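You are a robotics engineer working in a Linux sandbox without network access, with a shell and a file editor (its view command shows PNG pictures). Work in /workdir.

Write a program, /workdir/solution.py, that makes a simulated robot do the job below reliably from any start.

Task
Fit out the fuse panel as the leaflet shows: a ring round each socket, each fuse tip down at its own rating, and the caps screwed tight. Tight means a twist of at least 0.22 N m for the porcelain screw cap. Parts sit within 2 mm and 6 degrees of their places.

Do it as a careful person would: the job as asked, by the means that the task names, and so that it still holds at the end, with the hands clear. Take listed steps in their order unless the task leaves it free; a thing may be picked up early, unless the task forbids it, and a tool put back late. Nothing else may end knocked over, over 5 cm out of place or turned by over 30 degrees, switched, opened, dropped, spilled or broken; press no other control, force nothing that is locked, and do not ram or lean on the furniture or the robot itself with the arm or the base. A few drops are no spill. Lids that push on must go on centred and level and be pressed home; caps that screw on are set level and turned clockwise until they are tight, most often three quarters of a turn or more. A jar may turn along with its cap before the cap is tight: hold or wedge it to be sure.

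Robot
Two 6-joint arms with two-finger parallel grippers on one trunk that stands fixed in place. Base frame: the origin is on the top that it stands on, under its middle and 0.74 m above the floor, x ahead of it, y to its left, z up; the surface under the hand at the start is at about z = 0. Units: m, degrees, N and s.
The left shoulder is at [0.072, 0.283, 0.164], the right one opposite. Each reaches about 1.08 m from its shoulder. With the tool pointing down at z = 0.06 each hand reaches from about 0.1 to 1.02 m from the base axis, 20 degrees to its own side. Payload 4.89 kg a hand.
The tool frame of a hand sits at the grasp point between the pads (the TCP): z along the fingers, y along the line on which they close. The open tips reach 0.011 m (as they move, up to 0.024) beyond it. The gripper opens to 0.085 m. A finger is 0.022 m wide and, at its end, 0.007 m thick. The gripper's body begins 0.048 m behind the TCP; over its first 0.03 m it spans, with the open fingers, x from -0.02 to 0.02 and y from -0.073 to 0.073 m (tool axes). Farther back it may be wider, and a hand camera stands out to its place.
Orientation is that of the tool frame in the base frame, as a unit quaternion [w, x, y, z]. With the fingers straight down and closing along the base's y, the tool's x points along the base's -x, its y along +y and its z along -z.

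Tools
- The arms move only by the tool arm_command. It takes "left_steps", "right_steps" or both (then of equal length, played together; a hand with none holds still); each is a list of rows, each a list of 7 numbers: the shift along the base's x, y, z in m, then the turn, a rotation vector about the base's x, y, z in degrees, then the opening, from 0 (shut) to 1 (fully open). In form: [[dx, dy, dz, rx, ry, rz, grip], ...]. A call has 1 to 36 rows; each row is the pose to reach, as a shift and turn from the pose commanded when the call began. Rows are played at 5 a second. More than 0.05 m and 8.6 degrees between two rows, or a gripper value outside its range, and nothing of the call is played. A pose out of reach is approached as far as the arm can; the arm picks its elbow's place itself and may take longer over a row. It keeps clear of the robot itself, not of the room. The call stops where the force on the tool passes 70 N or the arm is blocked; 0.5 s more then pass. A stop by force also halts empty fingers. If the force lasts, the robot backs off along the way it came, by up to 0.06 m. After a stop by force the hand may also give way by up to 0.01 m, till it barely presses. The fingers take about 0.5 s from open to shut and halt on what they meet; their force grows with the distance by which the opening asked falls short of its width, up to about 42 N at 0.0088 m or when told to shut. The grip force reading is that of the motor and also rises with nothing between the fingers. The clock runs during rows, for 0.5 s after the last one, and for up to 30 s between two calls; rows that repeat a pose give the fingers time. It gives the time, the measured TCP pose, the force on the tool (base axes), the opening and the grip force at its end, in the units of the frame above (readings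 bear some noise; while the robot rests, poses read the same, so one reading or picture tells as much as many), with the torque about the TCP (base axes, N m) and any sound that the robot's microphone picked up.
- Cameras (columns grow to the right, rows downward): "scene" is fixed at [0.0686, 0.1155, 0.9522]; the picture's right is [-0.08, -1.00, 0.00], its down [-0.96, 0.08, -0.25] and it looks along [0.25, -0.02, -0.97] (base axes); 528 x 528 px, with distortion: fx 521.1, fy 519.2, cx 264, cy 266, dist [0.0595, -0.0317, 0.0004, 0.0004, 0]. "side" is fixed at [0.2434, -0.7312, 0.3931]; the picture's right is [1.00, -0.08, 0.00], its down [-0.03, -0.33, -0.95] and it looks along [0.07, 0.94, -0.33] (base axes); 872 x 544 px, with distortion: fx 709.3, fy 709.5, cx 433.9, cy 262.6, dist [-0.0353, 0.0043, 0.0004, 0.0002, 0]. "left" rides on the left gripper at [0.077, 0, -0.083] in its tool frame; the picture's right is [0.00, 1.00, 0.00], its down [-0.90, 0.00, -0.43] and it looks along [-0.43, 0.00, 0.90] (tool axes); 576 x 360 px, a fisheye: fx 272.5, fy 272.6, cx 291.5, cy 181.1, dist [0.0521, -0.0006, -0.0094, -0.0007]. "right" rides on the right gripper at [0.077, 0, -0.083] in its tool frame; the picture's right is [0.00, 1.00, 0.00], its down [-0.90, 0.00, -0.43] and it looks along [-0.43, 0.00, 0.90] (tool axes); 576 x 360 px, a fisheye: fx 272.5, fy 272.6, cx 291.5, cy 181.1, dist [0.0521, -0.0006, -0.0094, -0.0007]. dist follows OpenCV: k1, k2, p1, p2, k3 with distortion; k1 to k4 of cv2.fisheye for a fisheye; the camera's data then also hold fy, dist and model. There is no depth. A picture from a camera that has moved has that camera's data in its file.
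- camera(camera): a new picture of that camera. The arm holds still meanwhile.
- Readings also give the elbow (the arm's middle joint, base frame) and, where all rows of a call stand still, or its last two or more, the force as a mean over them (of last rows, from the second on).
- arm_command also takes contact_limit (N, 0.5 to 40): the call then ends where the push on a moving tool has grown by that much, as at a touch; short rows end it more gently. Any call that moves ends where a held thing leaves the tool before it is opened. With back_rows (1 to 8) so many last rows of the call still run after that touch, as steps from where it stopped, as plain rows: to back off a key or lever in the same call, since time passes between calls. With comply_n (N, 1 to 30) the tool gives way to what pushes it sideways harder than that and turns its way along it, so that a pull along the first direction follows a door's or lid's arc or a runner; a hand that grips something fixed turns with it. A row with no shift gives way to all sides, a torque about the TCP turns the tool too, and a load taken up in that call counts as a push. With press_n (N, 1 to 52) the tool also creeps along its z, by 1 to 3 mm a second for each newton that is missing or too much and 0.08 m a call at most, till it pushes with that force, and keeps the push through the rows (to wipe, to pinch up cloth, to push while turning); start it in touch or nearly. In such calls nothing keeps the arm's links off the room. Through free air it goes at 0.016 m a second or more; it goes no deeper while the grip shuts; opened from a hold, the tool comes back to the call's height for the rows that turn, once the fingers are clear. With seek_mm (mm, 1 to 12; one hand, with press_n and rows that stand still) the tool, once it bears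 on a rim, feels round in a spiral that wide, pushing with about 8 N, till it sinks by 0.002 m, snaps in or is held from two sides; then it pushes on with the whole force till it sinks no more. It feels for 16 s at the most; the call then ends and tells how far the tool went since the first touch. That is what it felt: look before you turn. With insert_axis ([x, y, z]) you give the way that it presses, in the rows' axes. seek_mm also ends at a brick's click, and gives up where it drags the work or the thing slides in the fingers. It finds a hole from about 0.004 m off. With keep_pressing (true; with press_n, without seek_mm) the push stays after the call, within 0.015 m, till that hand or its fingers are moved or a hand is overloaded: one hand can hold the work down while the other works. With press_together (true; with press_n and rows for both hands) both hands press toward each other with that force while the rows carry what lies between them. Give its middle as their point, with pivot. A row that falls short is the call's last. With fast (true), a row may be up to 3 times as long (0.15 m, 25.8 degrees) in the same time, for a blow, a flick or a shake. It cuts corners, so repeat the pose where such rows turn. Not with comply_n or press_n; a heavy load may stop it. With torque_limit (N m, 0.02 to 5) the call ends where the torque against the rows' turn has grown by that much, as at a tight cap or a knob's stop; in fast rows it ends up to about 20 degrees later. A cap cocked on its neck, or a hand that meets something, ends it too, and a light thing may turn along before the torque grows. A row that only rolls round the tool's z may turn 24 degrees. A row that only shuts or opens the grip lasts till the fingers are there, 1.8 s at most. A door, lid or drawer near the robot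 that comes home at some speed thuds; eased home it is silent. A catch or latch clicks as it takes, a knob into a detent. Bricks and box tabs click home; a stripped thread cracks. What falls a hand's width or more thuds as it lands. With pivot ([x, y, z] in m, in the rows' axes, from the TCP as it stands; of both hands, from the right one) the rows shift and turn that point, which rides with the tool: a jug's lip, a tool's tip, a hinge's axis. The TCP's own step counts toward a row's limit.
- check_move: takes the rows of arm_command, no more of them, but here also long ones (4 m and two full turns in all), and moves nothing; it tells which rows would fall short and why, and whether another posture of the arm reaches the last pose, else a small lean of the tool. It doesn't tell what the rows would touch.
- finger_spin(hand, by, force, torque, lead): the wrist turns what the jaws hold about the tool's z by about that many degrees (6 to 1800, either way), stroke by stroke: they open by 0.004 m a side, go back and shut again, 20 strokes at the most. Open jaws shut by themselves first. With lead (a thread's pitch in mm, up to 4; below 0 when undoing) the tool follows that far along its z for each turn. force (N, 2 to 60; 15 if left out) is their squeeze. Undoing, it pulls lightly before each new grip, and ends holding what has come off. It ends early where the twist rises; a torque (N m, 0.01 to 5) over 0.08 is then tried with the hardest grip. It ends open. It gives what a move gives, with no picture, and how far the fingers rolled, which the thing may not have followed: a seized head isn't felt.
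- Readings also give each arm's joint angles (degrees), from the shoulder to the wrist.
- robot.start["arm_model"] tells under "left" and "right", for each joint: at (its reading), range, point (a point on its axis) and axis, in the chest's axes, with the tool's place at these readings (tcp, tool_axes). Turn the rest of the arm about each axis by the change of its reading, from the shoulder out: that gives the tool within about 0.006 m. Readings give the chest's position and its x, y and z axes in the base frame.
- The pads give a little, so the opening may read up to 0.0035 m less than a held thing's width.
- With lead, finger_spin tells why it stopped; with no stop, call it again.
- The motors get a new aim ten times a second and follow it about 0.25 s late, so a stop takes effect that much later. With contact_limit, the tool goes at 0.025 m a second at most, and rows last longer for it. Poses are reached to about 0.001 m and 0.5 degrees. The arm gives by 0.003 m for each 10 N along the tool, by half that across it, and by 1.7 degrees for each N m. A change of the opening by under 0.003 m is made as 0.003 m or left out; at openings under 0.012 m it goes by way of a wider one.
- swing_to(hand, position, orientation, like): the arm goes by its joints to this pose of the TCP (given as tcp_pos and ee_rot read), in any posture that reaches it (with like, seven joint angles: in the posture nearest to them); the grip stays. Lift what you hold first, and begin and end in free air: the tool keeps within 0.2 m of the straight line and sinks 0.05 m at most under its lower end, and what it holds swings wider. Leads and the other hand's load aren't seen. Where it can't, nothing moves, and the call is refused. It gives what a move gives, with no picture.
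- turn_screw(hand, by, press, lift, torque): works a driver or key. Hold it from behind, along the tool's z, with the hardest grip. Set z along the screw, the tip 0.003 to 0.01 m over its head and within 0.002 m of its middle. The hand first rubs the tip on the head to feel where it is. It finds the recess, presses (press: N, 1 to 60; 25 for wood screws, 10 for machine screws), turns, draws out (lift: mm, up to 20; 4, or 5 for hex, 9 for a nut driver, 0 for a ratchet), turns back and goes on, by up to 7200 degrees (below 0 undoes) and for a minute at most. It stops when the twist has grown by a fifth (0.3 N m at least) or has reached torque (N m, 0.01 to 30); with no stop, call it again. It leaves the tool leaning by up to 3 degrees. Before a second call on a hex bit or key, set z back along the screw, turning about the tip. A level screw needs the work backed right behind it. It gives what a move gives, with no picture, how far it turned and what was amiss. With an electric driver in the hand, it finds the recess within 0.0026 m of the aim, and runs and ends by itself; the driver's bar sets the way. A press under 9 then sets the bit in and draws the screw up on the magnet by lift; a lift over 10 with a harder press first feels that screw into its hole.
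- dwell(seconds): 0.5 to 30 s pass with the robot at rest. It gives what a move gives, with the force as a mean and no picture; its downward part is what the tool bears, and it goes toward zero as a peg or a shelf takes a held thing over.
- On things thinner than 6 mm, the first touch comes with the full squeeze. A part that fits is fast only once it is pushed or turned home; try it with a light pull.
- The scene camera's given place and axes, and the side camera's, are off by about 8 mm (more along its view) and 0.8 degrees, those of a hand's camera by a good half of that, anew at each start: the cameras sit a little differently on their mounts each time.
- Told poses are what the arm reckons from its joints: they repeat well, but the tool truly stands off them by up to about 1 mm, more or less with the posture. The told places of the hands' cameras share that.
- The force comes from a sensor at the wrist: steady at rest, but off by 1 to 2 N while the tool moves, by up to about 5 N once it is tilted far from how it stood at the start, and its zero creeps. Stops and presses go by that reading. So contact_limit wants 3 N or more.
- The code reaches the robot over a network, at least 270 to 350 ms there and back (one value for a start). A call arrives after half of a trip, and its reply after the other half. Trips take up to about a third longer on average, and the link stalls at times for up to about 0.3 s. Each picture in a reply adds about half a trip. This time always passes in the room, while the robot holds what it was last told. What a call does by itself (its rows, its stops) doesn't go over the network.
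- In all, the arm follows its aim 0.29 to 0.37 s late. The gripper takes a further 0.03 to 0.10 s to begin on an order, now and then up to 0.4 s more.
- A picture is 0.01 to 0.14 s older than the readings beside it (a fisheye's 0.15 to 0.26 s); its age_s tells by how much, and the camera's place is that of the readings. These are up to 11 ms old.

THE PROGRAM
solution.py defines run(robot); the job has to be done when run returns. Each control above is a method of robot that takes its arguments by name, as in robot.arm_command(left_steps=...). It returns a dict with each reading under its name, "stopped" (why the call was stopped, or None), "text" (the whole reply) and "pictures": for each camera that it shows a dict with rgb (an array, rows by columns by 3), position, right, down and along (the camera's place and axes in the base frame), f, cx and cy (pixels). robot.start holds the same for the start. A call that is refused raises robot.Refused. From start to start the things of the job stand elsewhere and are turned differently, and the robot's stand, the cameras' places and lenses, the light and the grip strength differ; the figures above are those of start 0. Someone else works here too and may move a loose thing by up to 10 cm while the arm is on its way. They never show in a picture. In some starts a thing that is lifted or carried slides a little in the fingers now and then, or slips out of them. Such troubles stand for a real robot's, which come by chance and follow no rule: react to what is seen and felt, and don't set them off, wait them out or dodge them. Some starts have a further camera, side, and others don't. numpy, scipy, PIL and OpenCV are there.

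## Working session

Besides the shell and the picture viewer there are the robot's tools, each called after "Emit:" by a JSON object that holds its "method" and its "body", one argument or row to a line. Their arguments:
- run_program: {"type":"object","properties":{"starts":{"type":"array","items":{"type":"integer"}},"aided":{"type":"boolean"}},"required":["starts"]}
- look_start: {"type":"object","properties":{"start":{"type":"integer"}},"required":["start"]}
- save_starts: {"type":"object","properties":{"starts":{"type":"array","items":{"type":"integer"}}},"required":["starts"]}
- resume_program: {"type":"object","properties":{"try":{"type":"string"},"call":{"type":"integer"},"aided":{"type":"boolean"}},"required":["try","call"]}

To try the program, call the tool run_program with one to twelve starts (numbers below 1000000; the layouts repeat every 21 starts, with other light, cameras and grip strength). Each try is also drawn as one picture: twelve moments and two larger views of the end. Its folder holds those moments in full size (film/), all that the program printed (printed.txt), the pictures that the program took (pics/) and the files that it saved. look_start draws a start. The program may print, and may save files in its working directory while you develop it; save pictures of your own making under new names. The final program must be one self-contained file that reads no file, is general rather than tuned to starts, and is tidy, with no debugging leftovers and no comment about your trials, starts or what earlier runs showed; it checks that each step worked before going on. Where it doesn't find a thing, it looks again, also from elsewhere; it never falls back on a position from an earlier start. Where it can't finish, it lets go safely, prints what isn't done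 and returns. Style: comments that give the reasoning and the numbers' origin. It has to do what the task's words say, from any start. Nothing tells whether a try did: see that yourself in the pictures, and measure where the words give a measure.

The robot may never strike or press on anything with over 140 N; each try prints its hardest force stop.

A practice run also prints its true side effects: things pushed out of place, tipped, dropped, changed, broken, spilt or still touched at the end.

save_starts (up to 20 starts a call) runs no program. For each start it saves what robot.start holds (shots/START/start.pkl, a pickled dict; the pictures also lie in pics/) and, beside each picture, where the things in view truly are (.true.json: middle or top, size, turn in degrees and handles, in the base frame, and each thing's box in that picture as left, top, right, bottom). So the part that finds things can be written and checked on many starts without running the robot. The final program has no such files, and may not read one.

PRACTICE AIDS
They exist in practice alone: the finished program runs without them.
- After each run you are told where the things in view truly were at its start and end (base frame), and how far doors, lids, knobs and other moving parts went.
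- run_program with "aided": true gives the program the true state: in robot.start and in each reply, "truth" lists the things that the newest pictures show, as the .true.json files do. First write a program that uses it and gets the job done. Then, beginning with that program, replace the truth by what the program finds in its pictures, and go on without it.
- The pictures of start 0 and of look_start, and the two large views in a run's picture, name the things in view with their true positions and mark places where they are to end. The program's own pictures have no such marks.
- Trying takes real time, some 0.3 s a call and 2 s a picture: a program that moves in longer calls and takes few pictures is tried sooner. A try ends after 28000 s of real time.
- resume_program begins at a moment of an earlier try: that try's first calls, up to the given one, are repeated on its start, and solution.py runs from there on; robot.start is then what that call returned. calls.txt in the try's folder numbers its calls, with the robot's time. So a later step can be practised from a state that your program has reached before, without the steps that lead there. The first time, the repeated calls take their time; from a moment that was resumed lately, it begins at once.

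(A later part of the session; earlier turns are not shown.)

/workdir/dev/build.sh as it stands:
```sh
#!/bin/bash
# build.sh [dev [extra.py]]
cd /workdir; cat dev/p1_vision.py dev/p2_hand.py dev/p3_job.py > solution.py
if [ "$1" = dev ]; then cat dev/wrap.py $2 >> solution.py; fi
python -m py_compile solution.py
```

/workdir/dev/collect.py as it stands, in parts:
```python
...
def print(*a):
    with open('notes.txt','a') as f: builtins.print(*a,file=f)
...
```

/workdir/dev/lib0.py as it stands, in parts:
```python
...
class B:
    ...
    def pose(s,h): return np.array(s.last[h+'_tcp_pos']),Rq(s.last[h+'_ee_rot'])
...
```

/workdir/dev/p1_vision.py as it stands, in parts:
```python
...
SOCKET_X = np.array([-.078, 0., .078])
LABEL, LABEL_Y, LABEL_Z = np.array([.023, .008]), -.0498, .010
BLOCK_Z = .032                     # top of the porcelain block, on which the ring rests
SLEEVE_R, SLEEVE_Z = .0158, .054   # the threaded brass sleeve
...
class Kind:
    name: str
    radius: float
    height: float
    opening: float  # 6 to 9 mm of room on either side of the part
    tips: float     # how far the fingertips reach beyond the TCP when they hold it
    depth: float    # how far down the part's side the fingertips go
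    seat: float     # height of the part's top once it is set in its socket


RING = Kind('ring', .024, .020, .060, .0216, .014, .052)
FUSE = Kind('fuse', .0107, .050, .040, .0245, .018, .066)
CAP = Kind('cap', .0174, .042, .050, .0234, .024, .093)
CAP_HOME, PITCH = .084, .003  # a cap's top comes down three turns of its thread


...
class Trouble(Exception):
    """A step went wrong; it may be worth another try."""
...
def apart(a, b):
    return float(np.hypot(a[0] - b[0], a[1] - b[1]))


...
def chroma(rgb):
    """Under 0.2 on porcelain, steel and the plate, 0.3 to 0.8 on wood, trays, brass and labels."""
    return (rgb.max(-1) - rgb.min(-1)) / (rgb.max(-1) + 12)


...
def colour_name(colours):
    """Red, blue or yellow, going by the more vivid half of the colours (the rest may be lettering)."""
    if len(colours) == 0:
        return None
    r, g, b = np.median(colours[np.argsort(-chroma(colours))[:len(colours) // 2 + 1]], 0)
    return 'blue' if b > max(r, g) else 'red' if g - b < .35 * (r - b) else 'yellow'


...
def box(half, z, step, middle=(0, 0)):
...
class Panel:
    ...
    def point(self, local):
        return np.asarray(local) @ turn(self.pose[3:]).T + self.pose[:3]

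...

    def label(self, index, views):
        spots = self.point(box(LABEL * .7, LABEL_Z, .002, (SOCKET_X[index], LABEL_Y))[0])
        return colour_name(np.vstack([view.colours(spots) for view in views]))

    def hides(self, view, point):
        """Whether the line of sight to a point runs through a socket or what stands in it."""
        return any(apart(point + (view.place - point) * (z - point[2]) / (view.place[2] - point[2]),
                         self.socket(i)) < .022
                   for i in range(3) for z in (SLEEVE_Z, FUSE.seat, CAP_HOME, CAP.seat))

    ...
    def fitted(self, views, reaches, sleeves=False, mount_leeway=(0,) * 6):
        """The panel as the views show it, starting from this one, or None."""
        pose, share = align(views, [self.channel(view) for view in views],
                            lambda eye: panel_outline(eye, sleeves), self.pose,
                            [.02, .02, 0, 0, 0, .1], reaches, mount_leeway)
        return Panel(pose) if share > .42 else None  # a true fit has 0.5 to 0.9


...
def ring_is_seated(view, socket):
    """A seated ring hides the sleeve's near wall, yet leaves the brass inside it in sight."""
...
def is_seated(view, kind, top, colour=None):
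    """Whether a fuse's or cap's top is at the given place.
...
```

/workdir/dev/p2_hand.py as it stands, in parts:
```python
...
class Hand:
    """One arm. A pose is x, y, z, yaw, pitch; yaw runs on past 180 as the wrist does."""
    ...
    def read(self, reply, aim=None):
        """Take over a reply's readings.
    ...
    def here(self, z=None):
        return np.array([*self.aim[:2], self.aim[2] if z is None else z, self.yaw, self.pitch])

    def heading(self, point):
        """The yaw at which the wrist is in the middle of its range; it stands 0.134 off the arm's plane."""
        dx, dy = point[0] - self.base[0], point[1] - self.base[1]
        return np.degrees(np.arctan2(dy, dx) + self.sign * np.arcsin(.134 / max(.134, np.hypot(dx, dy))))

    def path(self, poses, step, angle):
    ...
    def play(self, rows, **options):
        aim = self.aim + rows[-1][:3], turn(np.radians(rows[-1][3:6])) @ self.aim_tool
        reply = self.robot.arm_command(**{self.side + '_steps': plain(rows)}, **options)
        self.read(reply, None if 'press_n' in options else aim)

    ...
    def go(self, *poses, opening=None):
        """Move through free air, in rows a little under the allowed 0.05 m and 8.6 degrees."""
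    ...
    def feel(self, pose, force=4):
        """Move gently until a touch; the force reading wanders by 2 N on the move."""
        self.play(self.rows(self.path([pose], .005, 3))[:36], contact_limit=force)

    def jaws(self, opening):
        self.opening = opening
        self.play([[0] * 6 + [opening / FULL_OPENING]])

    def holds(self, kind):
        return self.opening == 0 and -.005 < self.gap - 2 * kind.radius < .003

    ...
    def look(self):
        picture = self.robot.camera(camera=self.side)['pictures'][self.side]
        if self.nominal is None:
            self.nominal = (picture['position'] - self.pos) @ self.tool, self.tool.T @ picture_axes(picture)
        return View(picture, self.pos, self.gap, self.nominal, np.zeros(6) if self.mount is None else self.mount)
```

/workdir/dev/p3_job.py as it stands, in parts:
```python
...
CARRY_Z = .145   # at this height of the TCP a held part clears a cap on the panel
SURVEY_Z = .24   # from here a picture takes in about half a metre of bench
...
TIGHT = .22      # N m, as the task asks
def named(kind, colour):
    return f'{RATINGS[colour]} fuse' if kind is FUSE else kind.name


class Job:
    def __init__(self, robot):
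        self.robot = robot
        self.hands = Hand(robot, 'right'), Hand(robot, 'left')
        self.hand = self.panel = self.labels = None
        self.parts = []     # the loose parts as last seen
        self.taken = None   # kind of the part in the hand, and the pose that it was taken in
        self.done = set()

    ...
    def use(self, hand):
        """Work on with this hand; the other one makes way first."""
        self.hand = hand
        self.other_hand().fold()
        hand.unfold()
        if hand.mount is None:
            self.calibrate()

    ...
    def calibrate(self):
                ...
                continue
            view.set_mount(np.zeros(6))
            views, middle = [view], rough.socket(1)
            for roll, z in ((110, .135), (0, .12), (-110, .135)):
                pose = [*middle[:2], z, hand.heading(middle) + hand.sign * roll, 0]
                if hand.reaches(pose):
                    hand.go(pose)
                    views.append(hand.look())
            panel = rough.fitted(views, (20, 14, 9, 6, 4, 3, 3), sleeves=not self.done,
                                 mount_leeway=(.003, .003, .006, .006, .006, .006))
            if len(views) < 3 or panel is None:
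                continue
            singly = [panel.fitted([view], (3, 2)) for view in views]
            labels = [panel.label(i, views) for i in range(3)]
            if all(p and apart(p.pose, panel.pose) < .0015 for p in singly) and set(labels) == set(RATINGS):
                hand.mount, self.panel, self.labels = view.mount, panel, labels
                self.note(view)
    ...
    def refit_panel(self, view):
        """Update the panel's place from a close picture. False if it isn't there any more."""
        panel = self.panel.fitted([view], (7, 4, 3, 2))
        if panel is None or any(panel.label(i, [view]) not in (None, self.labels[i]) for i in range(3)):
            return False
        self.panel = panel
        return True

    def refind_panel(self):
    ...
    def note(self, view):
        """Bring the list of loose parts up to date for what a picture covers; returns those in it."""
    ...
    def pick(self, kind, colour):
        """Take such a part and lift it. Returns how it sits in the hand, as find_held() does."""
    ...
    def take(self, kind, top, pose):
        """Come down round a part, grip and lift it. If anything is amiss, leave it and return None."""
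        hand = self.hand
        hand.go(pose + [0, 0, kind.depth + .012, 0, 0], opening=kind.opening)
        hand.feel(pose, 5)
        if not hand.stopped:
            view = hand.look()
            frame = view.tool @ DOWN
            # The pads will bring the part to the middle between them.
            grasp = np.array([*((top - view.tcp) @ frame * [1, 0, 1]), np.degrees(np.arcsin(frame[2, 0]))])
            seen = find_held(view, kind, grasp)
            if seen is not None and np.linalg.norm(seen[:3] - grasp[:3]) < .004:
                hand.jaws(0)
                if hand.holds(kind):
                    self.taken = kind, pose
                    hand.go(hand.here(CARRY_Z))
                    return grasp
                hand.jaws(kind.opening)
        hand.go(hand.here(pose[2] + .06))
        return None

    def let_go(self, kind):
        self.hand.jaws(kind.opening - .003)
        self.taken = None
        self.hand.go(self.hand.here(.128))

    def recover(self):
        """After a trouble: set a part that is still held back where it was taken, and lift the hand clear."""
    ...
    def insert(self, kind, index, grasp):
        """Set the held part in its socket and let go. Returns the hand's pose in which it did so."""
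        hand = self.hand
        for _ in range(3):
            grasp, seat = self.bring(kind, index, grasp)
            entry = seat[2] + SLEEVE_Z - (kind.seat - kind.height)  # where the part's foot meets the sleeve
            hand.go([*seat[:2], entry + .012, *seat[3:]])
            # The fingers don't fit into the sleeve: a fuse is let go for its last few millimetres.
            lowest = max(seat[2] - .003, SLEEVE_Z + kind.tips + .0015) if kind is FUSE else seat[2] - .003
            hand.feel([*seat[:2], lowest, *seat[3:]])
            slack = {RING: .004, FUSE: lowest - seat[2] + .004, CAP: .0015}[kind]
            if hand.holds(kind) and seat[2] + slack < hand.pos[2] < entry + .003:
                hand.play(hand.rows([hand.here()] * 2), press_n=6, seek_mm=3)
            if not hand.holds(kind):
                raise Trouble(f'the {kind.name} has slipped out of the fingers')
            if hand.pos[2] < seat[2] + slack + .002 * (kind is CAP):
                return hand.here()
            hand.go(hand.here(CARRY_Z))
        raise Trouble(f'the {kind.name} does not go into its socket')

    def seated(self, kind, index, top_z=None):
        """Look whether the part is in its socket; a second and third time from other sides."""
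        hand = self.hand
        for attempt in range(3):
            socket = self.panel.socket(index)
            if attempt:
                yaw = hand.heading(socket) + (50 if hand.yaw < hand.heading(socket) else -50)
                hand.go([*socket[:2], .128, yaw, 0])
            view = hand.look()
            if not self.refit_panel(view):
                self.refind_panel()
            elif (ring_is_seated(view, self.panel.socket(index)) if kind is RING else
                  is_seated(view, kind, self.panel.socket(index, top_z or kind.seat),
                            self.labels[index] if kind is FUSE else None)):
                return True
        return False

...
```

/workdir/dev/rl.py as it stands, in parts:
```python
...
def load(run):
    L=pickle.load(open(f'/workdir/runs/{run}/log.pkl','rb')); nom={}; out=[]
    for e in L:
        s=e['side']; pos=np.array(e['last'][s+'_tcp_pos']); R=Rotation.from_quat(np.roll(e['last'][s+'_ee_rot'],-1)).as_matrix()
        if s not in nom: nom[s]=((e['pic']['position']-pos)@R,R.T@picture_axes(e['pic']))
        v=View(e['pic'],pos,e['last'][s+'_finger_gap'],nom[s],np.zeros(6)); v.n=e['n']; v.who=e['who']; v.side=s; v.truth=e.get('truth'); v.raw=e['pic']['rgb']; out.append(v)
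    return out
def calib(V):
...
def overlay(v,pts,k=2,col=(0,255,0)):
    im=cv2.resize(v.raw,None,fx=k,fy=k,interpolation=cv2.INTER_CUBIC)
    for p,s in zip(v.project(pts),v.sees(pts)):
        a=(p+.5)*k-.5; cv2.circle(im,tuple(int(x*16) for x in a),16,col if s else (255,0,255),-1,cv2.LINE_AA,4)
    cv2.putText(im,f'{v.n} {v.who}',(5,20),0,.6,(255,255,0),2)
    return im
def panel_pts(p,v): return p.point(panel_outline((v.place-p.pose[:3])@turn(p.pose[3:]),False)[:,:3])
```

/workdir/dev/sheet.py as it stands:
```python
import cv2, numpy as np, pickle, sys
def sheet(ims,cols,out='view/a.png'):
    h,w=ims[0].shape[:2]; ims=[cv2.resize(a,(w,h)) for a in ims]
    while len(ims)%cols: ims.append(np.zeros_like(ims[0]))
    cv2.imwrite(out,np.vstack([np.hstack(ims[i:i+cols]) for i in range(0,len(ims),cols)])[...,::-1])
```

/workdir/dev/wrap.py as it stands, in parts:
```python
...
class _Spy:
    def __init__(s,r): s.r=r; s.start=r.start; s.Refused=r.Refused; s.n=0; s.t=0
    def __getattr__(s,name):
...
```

```bash
cd /workdir && cat > /tmp/x1.py <<'E'

def experiment(robot):
    st=dict(_pk.load(open('/workdir/shots/0/start.pkl','rb'))); st.update({k:v for k,v in robot.start.items() if k not in('arm_model',)}); robot.start=st
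    h=Hand(robot,'left')
    def ang():
        r=robot.camera(camera='left'); t=[t for t in r['truth'] if 'screw cap' in t['name'] and apart(t['centre'],h.pos)<.02]
        return t and (t[0].get('turn') or t[0])
    for rep,lim in enumerate((.5,.5,.3)):
        print('before',ang())
        h.jaws(0)
        for k in range(20):
            h.play([[0,0,0,0,0,-1.5,0]]*3)
            print(k,'yaw %.2f'%h.yaw,h.moment,h.force,ang() if k%2 else '')
            if h.moment[2]>lim: break
        h.jaws(.048)
        print('after',ang())
E
dev/build.sh dev /tmp/x1.py; python - <<'E'
import pickle
s=pickle.load(open('/workdir/shots/0/start.pkl','rb')); print(s.keys())
E
```

```text
dict_keys(['stopped', 'text', 'time', 'left_tcp_pos', 'left_ee_rot', 'left_ft_force', 'left_moment', 'left_finger_gap', 'left_finger_force', 'left_joint angles', 'left_elbow', 'right_tcp_pos', 'right_ee_rot', 'right_ft_force', 'right_moment', 'right_finger_gap', 'right_finger_force', 'right_joint angles', 'right_elbow', 'chest position', 'chest axes', 'pictures', 'arm_model'])
```

Emit:
{"method": "resume_program", "body": {
  "try": "runs/012_start1",
  "call": 167,
  "aided": true
}}

```text
start 1: the program crashed; ended at 387 s after 44 calls; force stops 0; side effects: none; picture: runs/013_start1/film.png
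truly, at the start (base frame, m): fuse panel middle [0.267, 0.0, 0.027], turned 32.0 degrees; porcelain ring middle [0.145, 0.273, 0.01], turned 24.0 degrees; ten amp fuse middle [0.311, 0.194, 0.029], turned -90.0 degrees; porcelain ring middle [0.311, 0.266, 0.014], turned -90.0 degrees; twenty amp fuse middle [0.381, 0.194, 0.029], turned -90.0 degrees; porcelain ring middle [0.381, 0.266, 0.014], turned -90.0 degrees; twenty-five amp fuse middle [0.241, 0.194, 0.029], turned -90.0 degrees; porcelain screw cap middle [0.237, -0.215, 0.025], turned 88.0 degrees; porcelain screw cap middle [0.307, -0.218, 0.025], turned 88.0 degrees; porcelain screw cap middle [0.377, -0.221, 0.025], turned 88.0 degrees; box of crimp lugs middle [0.738, 0.417, 0.16], turned -91.0 degrees; box of wood screws middle [0.733, 0.544, 0.23], turned -91.0 degrees; box of terminals middle [0.748, 0.265, 0.165], turned -89.0 degrees; box of wood screws middle [0.733, 0.545, 0.17], turned -90.0 degrees; box of crimp lugs middle [0.832, 0.416, 0.2], turned -89.0 degrees; box of crimp lugs middle [0.832, 0.414, 0.16], turned -89.0 degrees
truly, at the end (base frame, m): fuse panel middle [0.266, 0.001, 0.027], turned 31.0 degrees; porcelain ring middle [0.2, -0.039, 0.042], turned -30.0 degrees; ten amp fuse middle [0.2, -0.04, 0.041], turned -73.0 degrees; porcelain ring middle [0.266, 0.0, 0.042], turned -88.0 degrees; twenty amp fuse middle [0.266, 0.001, 0.041], turned -72.0 degrees; porcelain ring middle [0.333, 0.041, 0.042], turned -88.0 degrees; twenty-five amp fuse middle [0.333, 0.041, 0.041], turned -72.0 degrees; porcelain screw cap middle [0.2, -0.039, 0.063], turned 123.0 degrees; porcelain screw cap middle [0.307, -0.218, 0.025], turned 88.0 degrees; porcelain screw cap middle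 [0.377, -0.221, 0.025], turned 88.0 degrees; fuse cap tray middle [0.307, -0.218, 0.006], turned -92.0 degrees; fuse tray middle [0.311, 0.23, 0.014], turned -90.0 degrees; fuse panel leaflet middle [0.558, 0.003, 0.133], turned -88.0 degrees
-0.4] {'name': 'porcelain screw cap', 'centre': [0.2, -0.04, 0.063], 'size': [0.035, 0.035, 0.042], 'yaw': 124.0, 'tilt': 0, 'foot_top_z': [0.042, 0.084]}
12 yaw -123.68 [0.02 0.08 0.22] [ 0.4  0.  -0.1] 
13 yaw -125.23 [0.08 0.05 0.21] [ 0.3 -0.6 -0.8] {'name': 'porcelain screw cap', 'centre': [0.2, -0.04, 0.063], 'size': [0.035, 0.035, 0.042], 'yaw': 124.0, 'tilt': 0, 'foot_top_z': [0.042, 0.084]}
14 yaw -126.82 [0.12 0.02 0.17] [ 0.2 -0.9 -0.9] 
15 yaw -128.27 [-0.02 -0.01  0.13] [-0.1  0.2 -0.6] {'name': 'porcelain screw cap', 'centre': [0.2, -0.04, 0.063], 'size': [0.035, 0.035, 0.042], 'yaw': 124.0, 'tilt': 0, 'foot_top_z': [0.042, 0.084]}
16 yaw -129.67 [ 0.1  -0.09  0.17] [-0.1 -0.9 -0.7] 
17 yaw -131.11 [ 0.07 -0.01  0.35] [ 0.2 -0.4 -0.3] {'name': 'porcelain screw cap', 'centre': [0.2, -0.04, 0.063], 'size': [0.035, 0.035, 0.042], 'yaw': 124.0, 'tilt': 0, 'foot_top_z': [0.042, 0.084]}
18 yaw -132.53 [-0.03 -0.01  0.41] [ 0.5 -0.1 -0.1] 
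19 yaw -133.87 [-0.12 -0.03  0.47] [-0.5  0.8  0.6] {'name': 'porcelain screw cap', 'centre': [0.2, -0.04, 0.063], 'size': [0.035, 0.035, 0.042], 'yaw': 124.0, 'tilt': 0, 'foot_top_z': [0.042, 0.084]}
after {'name': 'porcelain screw cap', 'centre': [0.2, -0.04, 0.063], 'size': [0.035, 0.035, 0.042], 'yaw': 124.0, 'tilt': 0, 'foot_top_z': [0.042, 0.084]}
before {'name': 'porcelain screw cap', 'centre': [0.2, -0.04, 0.063], 'size': [0.035, 0.035, 0.042], 'yaw': 124.0, 'tilt': 0, 'foot_top_z': [0.042, 0.084]}
0 yaw -135.63 [0.01 0.06 0.54] [ 0.4 -0.3 -0.6] 
after {'name': 'porcelain screw cap', 'centre': [0.2, -0.04, 0.063], 'size': [0.035, 0.035, 0.042], 'yaw': 123.0, 'tilt': 0, 'foot_top_z': [0.042, 0.084]}
before {'name': 'porcelain screw cap', 'centre': [0.2, -0.04, 0.063], 'size': [0.035, 0.035, 0.042], 'yaw': 123.0, 'tilt': 0, 'foot_top_z': [0.042, 0.084]}
0 yaw -137.16 [0.06 0.04 0.48] [ 0.1 -0.9 -0.9] 
after {'name': 'porcelain screw cap', 'centre': [0.2, -0.039, 0.063], 'size': [0.035, 0.035, 0.042], 'yaw': 123.0, 'tilt': 0, 'foot_top_z': [0.042, 0.084]}
Traceback (most recent call last):
  File "solution.py", line 1004, in run
    finally: _pk.dump(_LOG,open('log.pkl','wb'))
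             ~~~~~~~~^^^^^^^^^^^^^^^^^^^^^^^^^^^
AttributeError: Can't get local object '_Spy.__getattr__.<locals>.call'
```

```bash
cd /workdir && sed -i 's/s.n=0; s.t=0/s.n=0; s.t=0; s.last=None/' dev/wrap.py && sed -E "s/\{'name.*'yaw': ([-0-9.]+).*/\1/" runs/013_start1/printed.txt | head -30; cut -c1-150 runs/013_start1/notes.txt | grep -v camera | head -24; ls runs/013_start1/pics | head -3
```

```text
before 125.0
0 yaw -105.86 [-0.01  0.03  0.39] [-0.1 -0.8 -0.7] 
1 yaw -107.20 [ 0.08 -0.05  0.35] [-0.2 -1.  -0.2] 125.0
2 yaw -108.56 [-0.02  0.07  0.41] [ 0.4 -0.4 -0.2] 
3 yaw -109.95 [-0.01 -0.01  0.42] [ 0.   1.3 -0.5] 125.0
4 yaw -111.35 [-0.07 -0.01  0.48] [-0.3  0.3 -0.5] 
5 yaw -112.89 [ 0.02 -0.01  0.37] [-0.9 -2.3 -0.8] 124.0
6 yaw -114.42 [0.05 0.03 0.32] [ 0.7  1.1 -0.1] 
7 yaw -115.91 [0.03 0.01 0.32] [-0.4 -0.5  0.2] 124.0
8 yaw -117.43 [ 0.03 -0.06  0.3 ] [-0.3 -0.2 -0.8] 
9 yaw -118.98 [0.05 0.02 0.29] [ 0.  -0.4 -0.4] 124.0
10 yaw -120.53 [0.07 0.03 0.28] [ 0.  -0.5 -0.3] 
11 yaw -122.13 [0.06 0.1  0.24] [ 0.7 -0.8 -0.4] 124.0
12 yaw -123.68 [0.02 0.08 0.22] [ 0.4  0.  -0.1] 
13 yaw -125.23 [0.08 0.05 0.21] [ 0.3 -0.6 -0.8] 124.0
14 yaw -126.82 [0.12 0.02 0.17] [ 0.2 -0.9 -0.9] 
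15 yaw -128.27 [-0.02 -0.01  0.13] [-0.1  0.2 -0.6] 124.0
16 yaw -129.67 [ 0.1  -0.09  0.17] [-0.1 -0.9 -0.7] 
17 yaw -131.11 [ 0.07 -0.01  0.35] [ 0.2 -0.4 -0.3] 124.0
18 yaw -132.53 [-0.03 -0.01  0.41] [ 0.5 -0.1 -0.1] 
19 yaw -133.87 [-0.12 -0.03  0.47] [-0.5  0.8  0.6] 124.0
after 124.0
before 124.0
0 yaw -135.63 [0.01 0.06 0.54] [ 0.4 -0.3 -0.6] 
after 123.0
before 123.0
0 yaw -137.16 [0.06 0.04 0.48] [ 0.1 -0.9 -0.9] 
after 123.0
Traceback (most recent call last):
2 t337 l _run_code>experiment>jaws [199.6 -39.1  83.7] yaw -105 gap 34.9 F [-1.0, 0.0, -0.4] Mz -0.04    
3 t338 l _run_module_as_main>_run_code>experiment [199.6 -39.2  83.7] yaw -105 gap 34.9 F [-0.1, -0.8, -0.7] Mz 0.39    
4 t340 l _run_module_as_main>_run_code>experiment [199.6 -39.2  83.7] yaw -107 gap 34.6 F [-0.2, -1.0, -0.2] Mz 0.35    
6 t342 l _run_module_as_main>_run_code>experiment [199.6 -39.2  83.7] yaw -108 gap 34.9 F [0.4, -0.4, -0.2] Mz 0.41    
7 t344 l _run_module_as_main>_run_code>experiment [199.7 -39.   83.7] yaw -110 gap 34.9 F [0.0, 1.3, -0.5] Mz 0.42    
9 t346 l _run_module_as_main>_run_code>experiment [199.7 -39.1  83.7] yaw -111 gap 34.9 F [-0.3, 0.3, -0.5] Mz 0.48    
10 t347 l _run_module_as_main>_run_code>experiment [199.5 -39.4  83.7] yaw -113 gap 34.9 F [-0.9, -2.3, -0.8] Mz 0.37    
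12 t349 l _run_module_as_main>_run_code>experiment [199.7 -39.1  83.7] yaw -114 gap 34.9 F [0.7, 1.1, -0.1] Mz 0.32    
13 t351 l _run_module_as_main>_run_code>experiment [199.6 -39.2  83.7] yaw -116 gap 34.9 F [-0.4, -0.5, 0.2] Mz 0.32    
15 t353 l _run_module_as_main>_run_code>experiment [199.7 -39.1  83.7] yaw -117 gap 34.9 F [-0.3, -0.2, -0.8] Mz 0.3    
16 t355 l _run_module_as_main>_run_code>experiment [199.7 -39.1  83.7] yaw -119 gap 34.9 F [0.0, -0.4, -0.4] Mz 0.29    
18 t357 l _run_module_as_main>_run_code>experiment [199.7 -39.1  83.7] yaw -121 gap 34.9 F [0.0, -0.5, -0.3] Mz 0.28    
19 t358 l _run_module_as_main>_run_code>experiment [199.7 -39.   83.7] yaw -122 gap 34.9 F [0.7, -0.8, -0.4] Mz 0.24    
21 t360 l _run_module_as_main>_run_code>experiment [199.7 -39.   83.6] yaw -124 gap 34.9 F [0.4, 0.0, -0.1] Mz 0.22    
22 t362 l _run_module_as_main>_run_code>experiment [199.8 -38.9  83.6] yaw -125 gap 34.9 F [0.3, -0.6, -0.8] Mz 0.21    
24 t364 l _run_module_as_main>_run_code>experiment [199.8 -38.9  83.6] yaw -127 gap 34.9 F [0.2, -0.9, -0.9] Mz 0.17    
25 t366 l _run_module_as_main>_run_code>experiment [199.8 -38.9  83.6] yaw -128 gap 34.9 F [-0.1, 0.2, -0.6] Mz 0.13    
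27 t368 l _run_module_as_main>_run_code>experiment [199.9 -38.9  83.6] yaw -129 gap 34.9 F [-0.1, -0.9, -0.7] Mz 0.17    
28 t369 l _run_module_as_main>_run_code>experiment [199.9 -38.9  83.6] yaw -131 gap 34.6 F [0.2, -0.4, -0.3] Mz 0.35    
30 t371 l _run_module_as_main>_run_code>experiment [199.9 -38.8  83.6] yaw -132 gap 34.6 F [0.5, -0.1, -0.1] Mz 0.41    
31 t373 l _run_module_as_main>_run_code>experiment [200.  -38.8  83.6] yaw -133 gap 34.6 F [-0.5, 0.8, 0.6] Mz 0.47    
33 t375 l _run_code>experiment>jaws [200.  -38.8  83.6] yaw -135 gap 48.2 F [0.7, 0.1, -0.8] Mz -0.01    
36 t378 l _run_code>experiment>jaws [199.9 -38.8  83.7] yaw -135 gap 34.6 F [0.7, -0.4, -0.3] Mz 0.03    
37 t379 l _run_module_as_main>_run_code>experiment [200.  -38.8  83.7] yaw -135 gap 34.6 F [0.4, -0.3, -0.6] Mz 0.54    
203_left.json
203_left.png
207_left.json
```

```bash
cd /workdir && python - <<'E'
import re
p='dev/p1_vision.py'; s=open(p).read()
old=s[s.index("    def label(self, index, views):"):s.index("    def hides(self, view, point):")]
new='''    def label(self, index, views):
        """A label's colour, or None if too little of it shows."""
        spots = self.point(box(LABEL * .7, LABEL_Z, .002, (SOCKET_X[index], LABEL_Y))[0])
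        colours = np.vstack([view.colours(spots) for view in views])
        return colour_name(colours) if len(colours) > 10 and np.median(chroma(colours)) > .35 else None

'''
s=s.replace(old,new); open(p,'w').write(s)
E
cat > /tmp/a.py <<'E'
import sys; sys.path.insert(0,"/workdir/dev")
from rl import *
for run in ['012_start0','012_start1','012_start2','012_start3']:
  V=load(run); pan=calib(V); ims=[]; bad=[]
  for v in V:
    if 'bring' in v.who or 'seated' in v.who:
        p=pan[v.side].fitted([v],(7,4,3,2))
        l=p and [p.label(i,[v]) for i in range(3)]
        if not l or any(a not in(None,b) for a,b in zip(l,['red','blue','yellow'])): print(run,v.n,l); ims.append(overlay(v,panel_pts(pan[v.side],v),1))
  if ims: sheet(ims[:6],2)
E
python /tmp/a.py; grep -h finger_force -r /dev/null; python - <<'E'
import pickle
for s in range(4):
    L=pickle.load(open(f'/workdir/runs/012_start{s}/log.pkl','rb'))
    print(s,[max(e['last'][h+'_finger_force'] for e in L) for h in('left','right')])
E
```

```text
0 [41.8, 42.2]
1 [26.2, 26.0]
2 [25.8, 25.9]
3 [21.3, 21.4]
```

```bash
cd /workdir && python - <<'E'
p='dev/p3_job.py'; s=open(p).read()
i=s.index("    def seated(self, kind, index, top_z=None):")
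new='''    def spin(self, by, **options):
        """Turn the cap between the fingers; one call lasts for about three turns."""
        hand = self.hand
        hand.read(self.robot.finger_spin(hand=hand.side, by=by, force=20,
                                         lead=float(np.copysign(PITCH * 1000, by)), **options))
        hand.opening = 0 if hand.gap < 2 * CAP.radius + .003 else hand.gap

    def screw(self, index):
        """Run a cap down its thread and measure the twist that it then withstands."""
        hand, socket = self.hand, self.panel.socket(index)
        if abs(hand.pitch) > 1.5 or apart(hand.pos, socket) > .002:  # it has to turn about its own axis
            hand.jaws(CAP.opening)
            hand.go([*socket[:2], CAP.seat + CAP.tips - CAP.depth, hand.yaw, 0])
        self.taken = None
        for _ in range(4):
            self.spin(1500, torque=1.6 * TIGHT)
            if hand.stopped:
                break
        # The pads carry little twist on the corners of the cap's flats, which come every
        # 30 degrees. So the wrist goes on in small steps until half as much again as asked is read.
        hand.go([*hand.aim[:3], max(hand.yaw, hand.heading(socket) - 110), 0], opening=CAP.opening)
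        zero, twist = hand.moment[2], 0.
        hand.jaws(0)
        for _ in range(22 if hand.holds(CAP) else 0):
            hand.play([[0, 0, 0, 0, 0, -2, 0]] * 3)
            twist = max(twist, hand.moment[2] - zero)
            if twist > 1.5 * TIGHT:
                break
        return twist

    def looks_seated(self, kind, index):
        """Look whether the part is home in its socket; if in doubt, again from another side."""
        hand = self.hand
        for attempt in range(2):
            socket = self.panel.socket(index)
            if attempt:
                hand.go([*socket[:2], .128, hand.heading(socket) + (50 if hand.yaw < hand.heading(socket) else -50), 0])
            view = hand.look()
            if not self.refit_panel(view):
                self.refind_panel()
            elif (ring_is_seated(view, self.panel.socket(index)) if kind is RING else
                  is_seated(view, kind, self.panel.socket(index, kind.home),
                            self.labels[index] if kind is FUSE else None)):
                return True
        return False

    def feel_top(self, kind, index):
        """The height of the part's top in a socket as the fingertips feel it, or None if it isn't there."""
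        hand, socket = self.hand, self.panel.socket(index)
        yaw = np.clip(hand.yaw, hand.heading(socket) - 110, hand.heading(socket) + 110)
        opening, tips = (.038, CAP.tips) if kind is RING else (.004, FUSE.tips)  # astride the sleeve, or shut
        hand.go(hand.here(max(hand.aim[2], CARRY_Z)), [*socket[:2], CARRY_Z, yaw, 0], opening=opening)
        hand.feel(hand.here(kind.home + tips - .005))
        top = hand.pos[2] - tips if hand.stopped else None
        hand.go(hand.here(CARRY_Z))
        return top

    def take_out(self, kind, index, top):
        """Lift a part that sits badly out of its socket again. Returns how it sits in the hand, or None."""
        hand = self.hand
        tips = max(top - kind.depth, SLEEVE_Z + .0015 if kind is FUSE else BLOCK_Z + .002)
        hand.go(hand.here(top + kind.tips + .01), opening=kind.opening)
        hand.feel(hand.here(tips + kind.tips), 5)
        if not hand.stopped:
            hand.jaws(0)
            for _ in range(3 if kind is CAP and hand.holds(kind) else 0):
                self.spin(-1500)
                if hand.holds(kind):
                    break
        if not hand.holds(kind):
            self.let_go(kind)
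            return None
        self.taken = kind, self.last_grasp
        hand.go(hand.here(CARRY_Z))
        return np.array([0, 0, top - tips - kind.tips, 0])

    def fit(self, kind, index):
        """One step of the job, tried again until it is seen or felt to be done."""
        colour, grasp = self.labels[index] if kind is FUSE else None, None
        for _ in range(5):
            try:
                self.insert(kind, index, self.pick(kind, colour) if grasp is None else grasp)
                twist = self.screw(index) if kind is CAP else None
                self.let_go(kind)
                top = kind.home if self.looks_seated(kind, index) else self.feel_top(kind, index)
                if top is not None and abs(top - kind.home) < .002 and (twist is None or twist > 1.15 * TIGHT):
                    return
                print(f'The {named(kind, colour)} is not home in socket {index + 1}.')
                grasp = None if top is None else self.take_out(kind, index, top)
            except (Trouble, self.robot.Refused) as trouble:
                print(f'Socket {index + 1}: {trouble}.')
                grasp = None
                self.recover()
        raise Trouble(f'the {named(kind, colour)} could not be fitted')

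    def work(self):
        """Do the steps in their order; returns those that are left."""
        steps = [(kind, index) for kind in (RING, FUSE, CAP) for index in range(3)]
        try:
            self.use(self.hands[0])
            while steps:
                self.fit(*steps[0])
                self.begun = True
                steps.pop(0)
        except (Trouble, self.robot.Refused) as trouble:
            print(f'Giving up: {trouble}.')
        try:
            self.recover()
            self.hand.go(self.hand.here(max(self.hand.aim[2], SURVEY_Z)))
        except (Trouble, self.robot.Refused) as trouble:
            print(f'The hand is not clear: {trouble}.')
        return steps


def run(robot):
    left = Job(robot).work()
    if left:
        print('Not done:', ', '.join(f'{kind.name} in socket {index + 1}' for kind, index in left))
    else:
        print('All three sockets have their ring, their fuse and a tight cap.')
'''
s=s[:i]+new
s=s.replace("self.done = set()","self.begun = False  # whether any sleeve is covered yet").replace("sleeves=not self.done","sleeves=not self.begun")
s=s.replace("""                    self.taken = kind, pose
""","""                    self.taken, self.last_grasp = (kind, pose), pose
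""")
s=s.replace("""        \"\"\"Set the held part in its socket and let go. Returns the hand's pose in which it did so.\"\"\"""","""        \"\"\"Lower the held part into its socket.\"\"\"""").replace("                return hand.here()\n","                return\n")
open(p,'w').write(s)
p='dev/p1_vision.py'; s=open(p).read()
s=s.replace("""    seat: float     # height of the part's top once it is set in its socket
""","""    seat: float     # height of the part's top once it is set in its socket
    home: float     # and at the end: a cap comes down three turns of its thread
""").replace(".014, .052)",".014, .052, .052)").replace(".018, .066)",".018, .066, .066)").replace(".024, .093)",".024, .093, .084)")
s=s.replace("CAP_HOME, PITCH = .084, .003  # a cap's top comes down three turns of its thread\n","PITCH = .003\n").replace("CAP_HOME","CAP.home")
open(p,'w').write(s)
E
cat >> dev/wrap.py <<'E'
def _trace(owner,name,fmt):
    f=getattr(owner,name) if owner else globals()[name]
    def g(*a,**k):
        r=f(*a,**k); note('   #',name,fmt(r,*a)); return r
    setattr(owner,name,g) if owner else globals().__setitem__(name,g)
_mm=lambda v:None if v is None else np.round(np.array(v)*([1000]*3+[1])[:len(v)],1)
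_trace(None,'find_held',lambda r,v,k,g:f'{k.name} {_mm(g)} '+('same' if r is g else f'CHANGED {_mm(r)}'))
_trace(Job,'refit_panel',lambda r,s,v:f'{_mm(s.panel.pose[:2])} {s.panel.yaw:.1f}' if r else 'FAILED')
_trace(Job,'looks_seated',lambda r,*a:'ok' if r else 'FAILED')
_trace(Job,'feel_top',lambda r,*a:r)
_trace(Job,'screw',lambda r,*a:'twist %.2f'%r)
_trace(Job,'note',lambda r,*a:' '.join(f'{p.colour or p.kind.name}{_mm(p.top)}' for p in r))
E
cat > dev/sum.py <<'E'
# summary of a batch of dev runs
import sys,glob,re
for d in sorted(glob.glob(f'/workdir/runs/{sys.argv[1]}_*'),key=lambda d:int(d.split('start')[1])):
    try: N=open(d+'/notes.txt').read().split('\n')
    except: print(d,'no notes'); continue
    c=lambda p:sum(bool(re.search(p,l)) for l in N)
    print(d.split('/')[-1],'seek',c("'seek_mm'"),'changed',c('CHANGED \['),'heldNone',c('CHANGED None'),'refitF',c('refit_panel FAILED'),'seatF',c('looks_seated FAILED'),'picklooks',c('camera.*fit>pick>look'),'bringlooks',c('camera.*bring>look'),'seatlooks',c('camera.*looks_seated>look'),'cal',c('camera.*calibrate>lookouts'),'tw',[l.split()[-1] for l in N if '# screw' in l],'REF',c('REFUSED'),'|',open(d+'/printed.txt').read().replace('All three sockets have their ring, their fuse and a tight cap.','OK').replace('\n',' ')[:400])
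E
dev/build.sh dev
```

```text
(no output)
```

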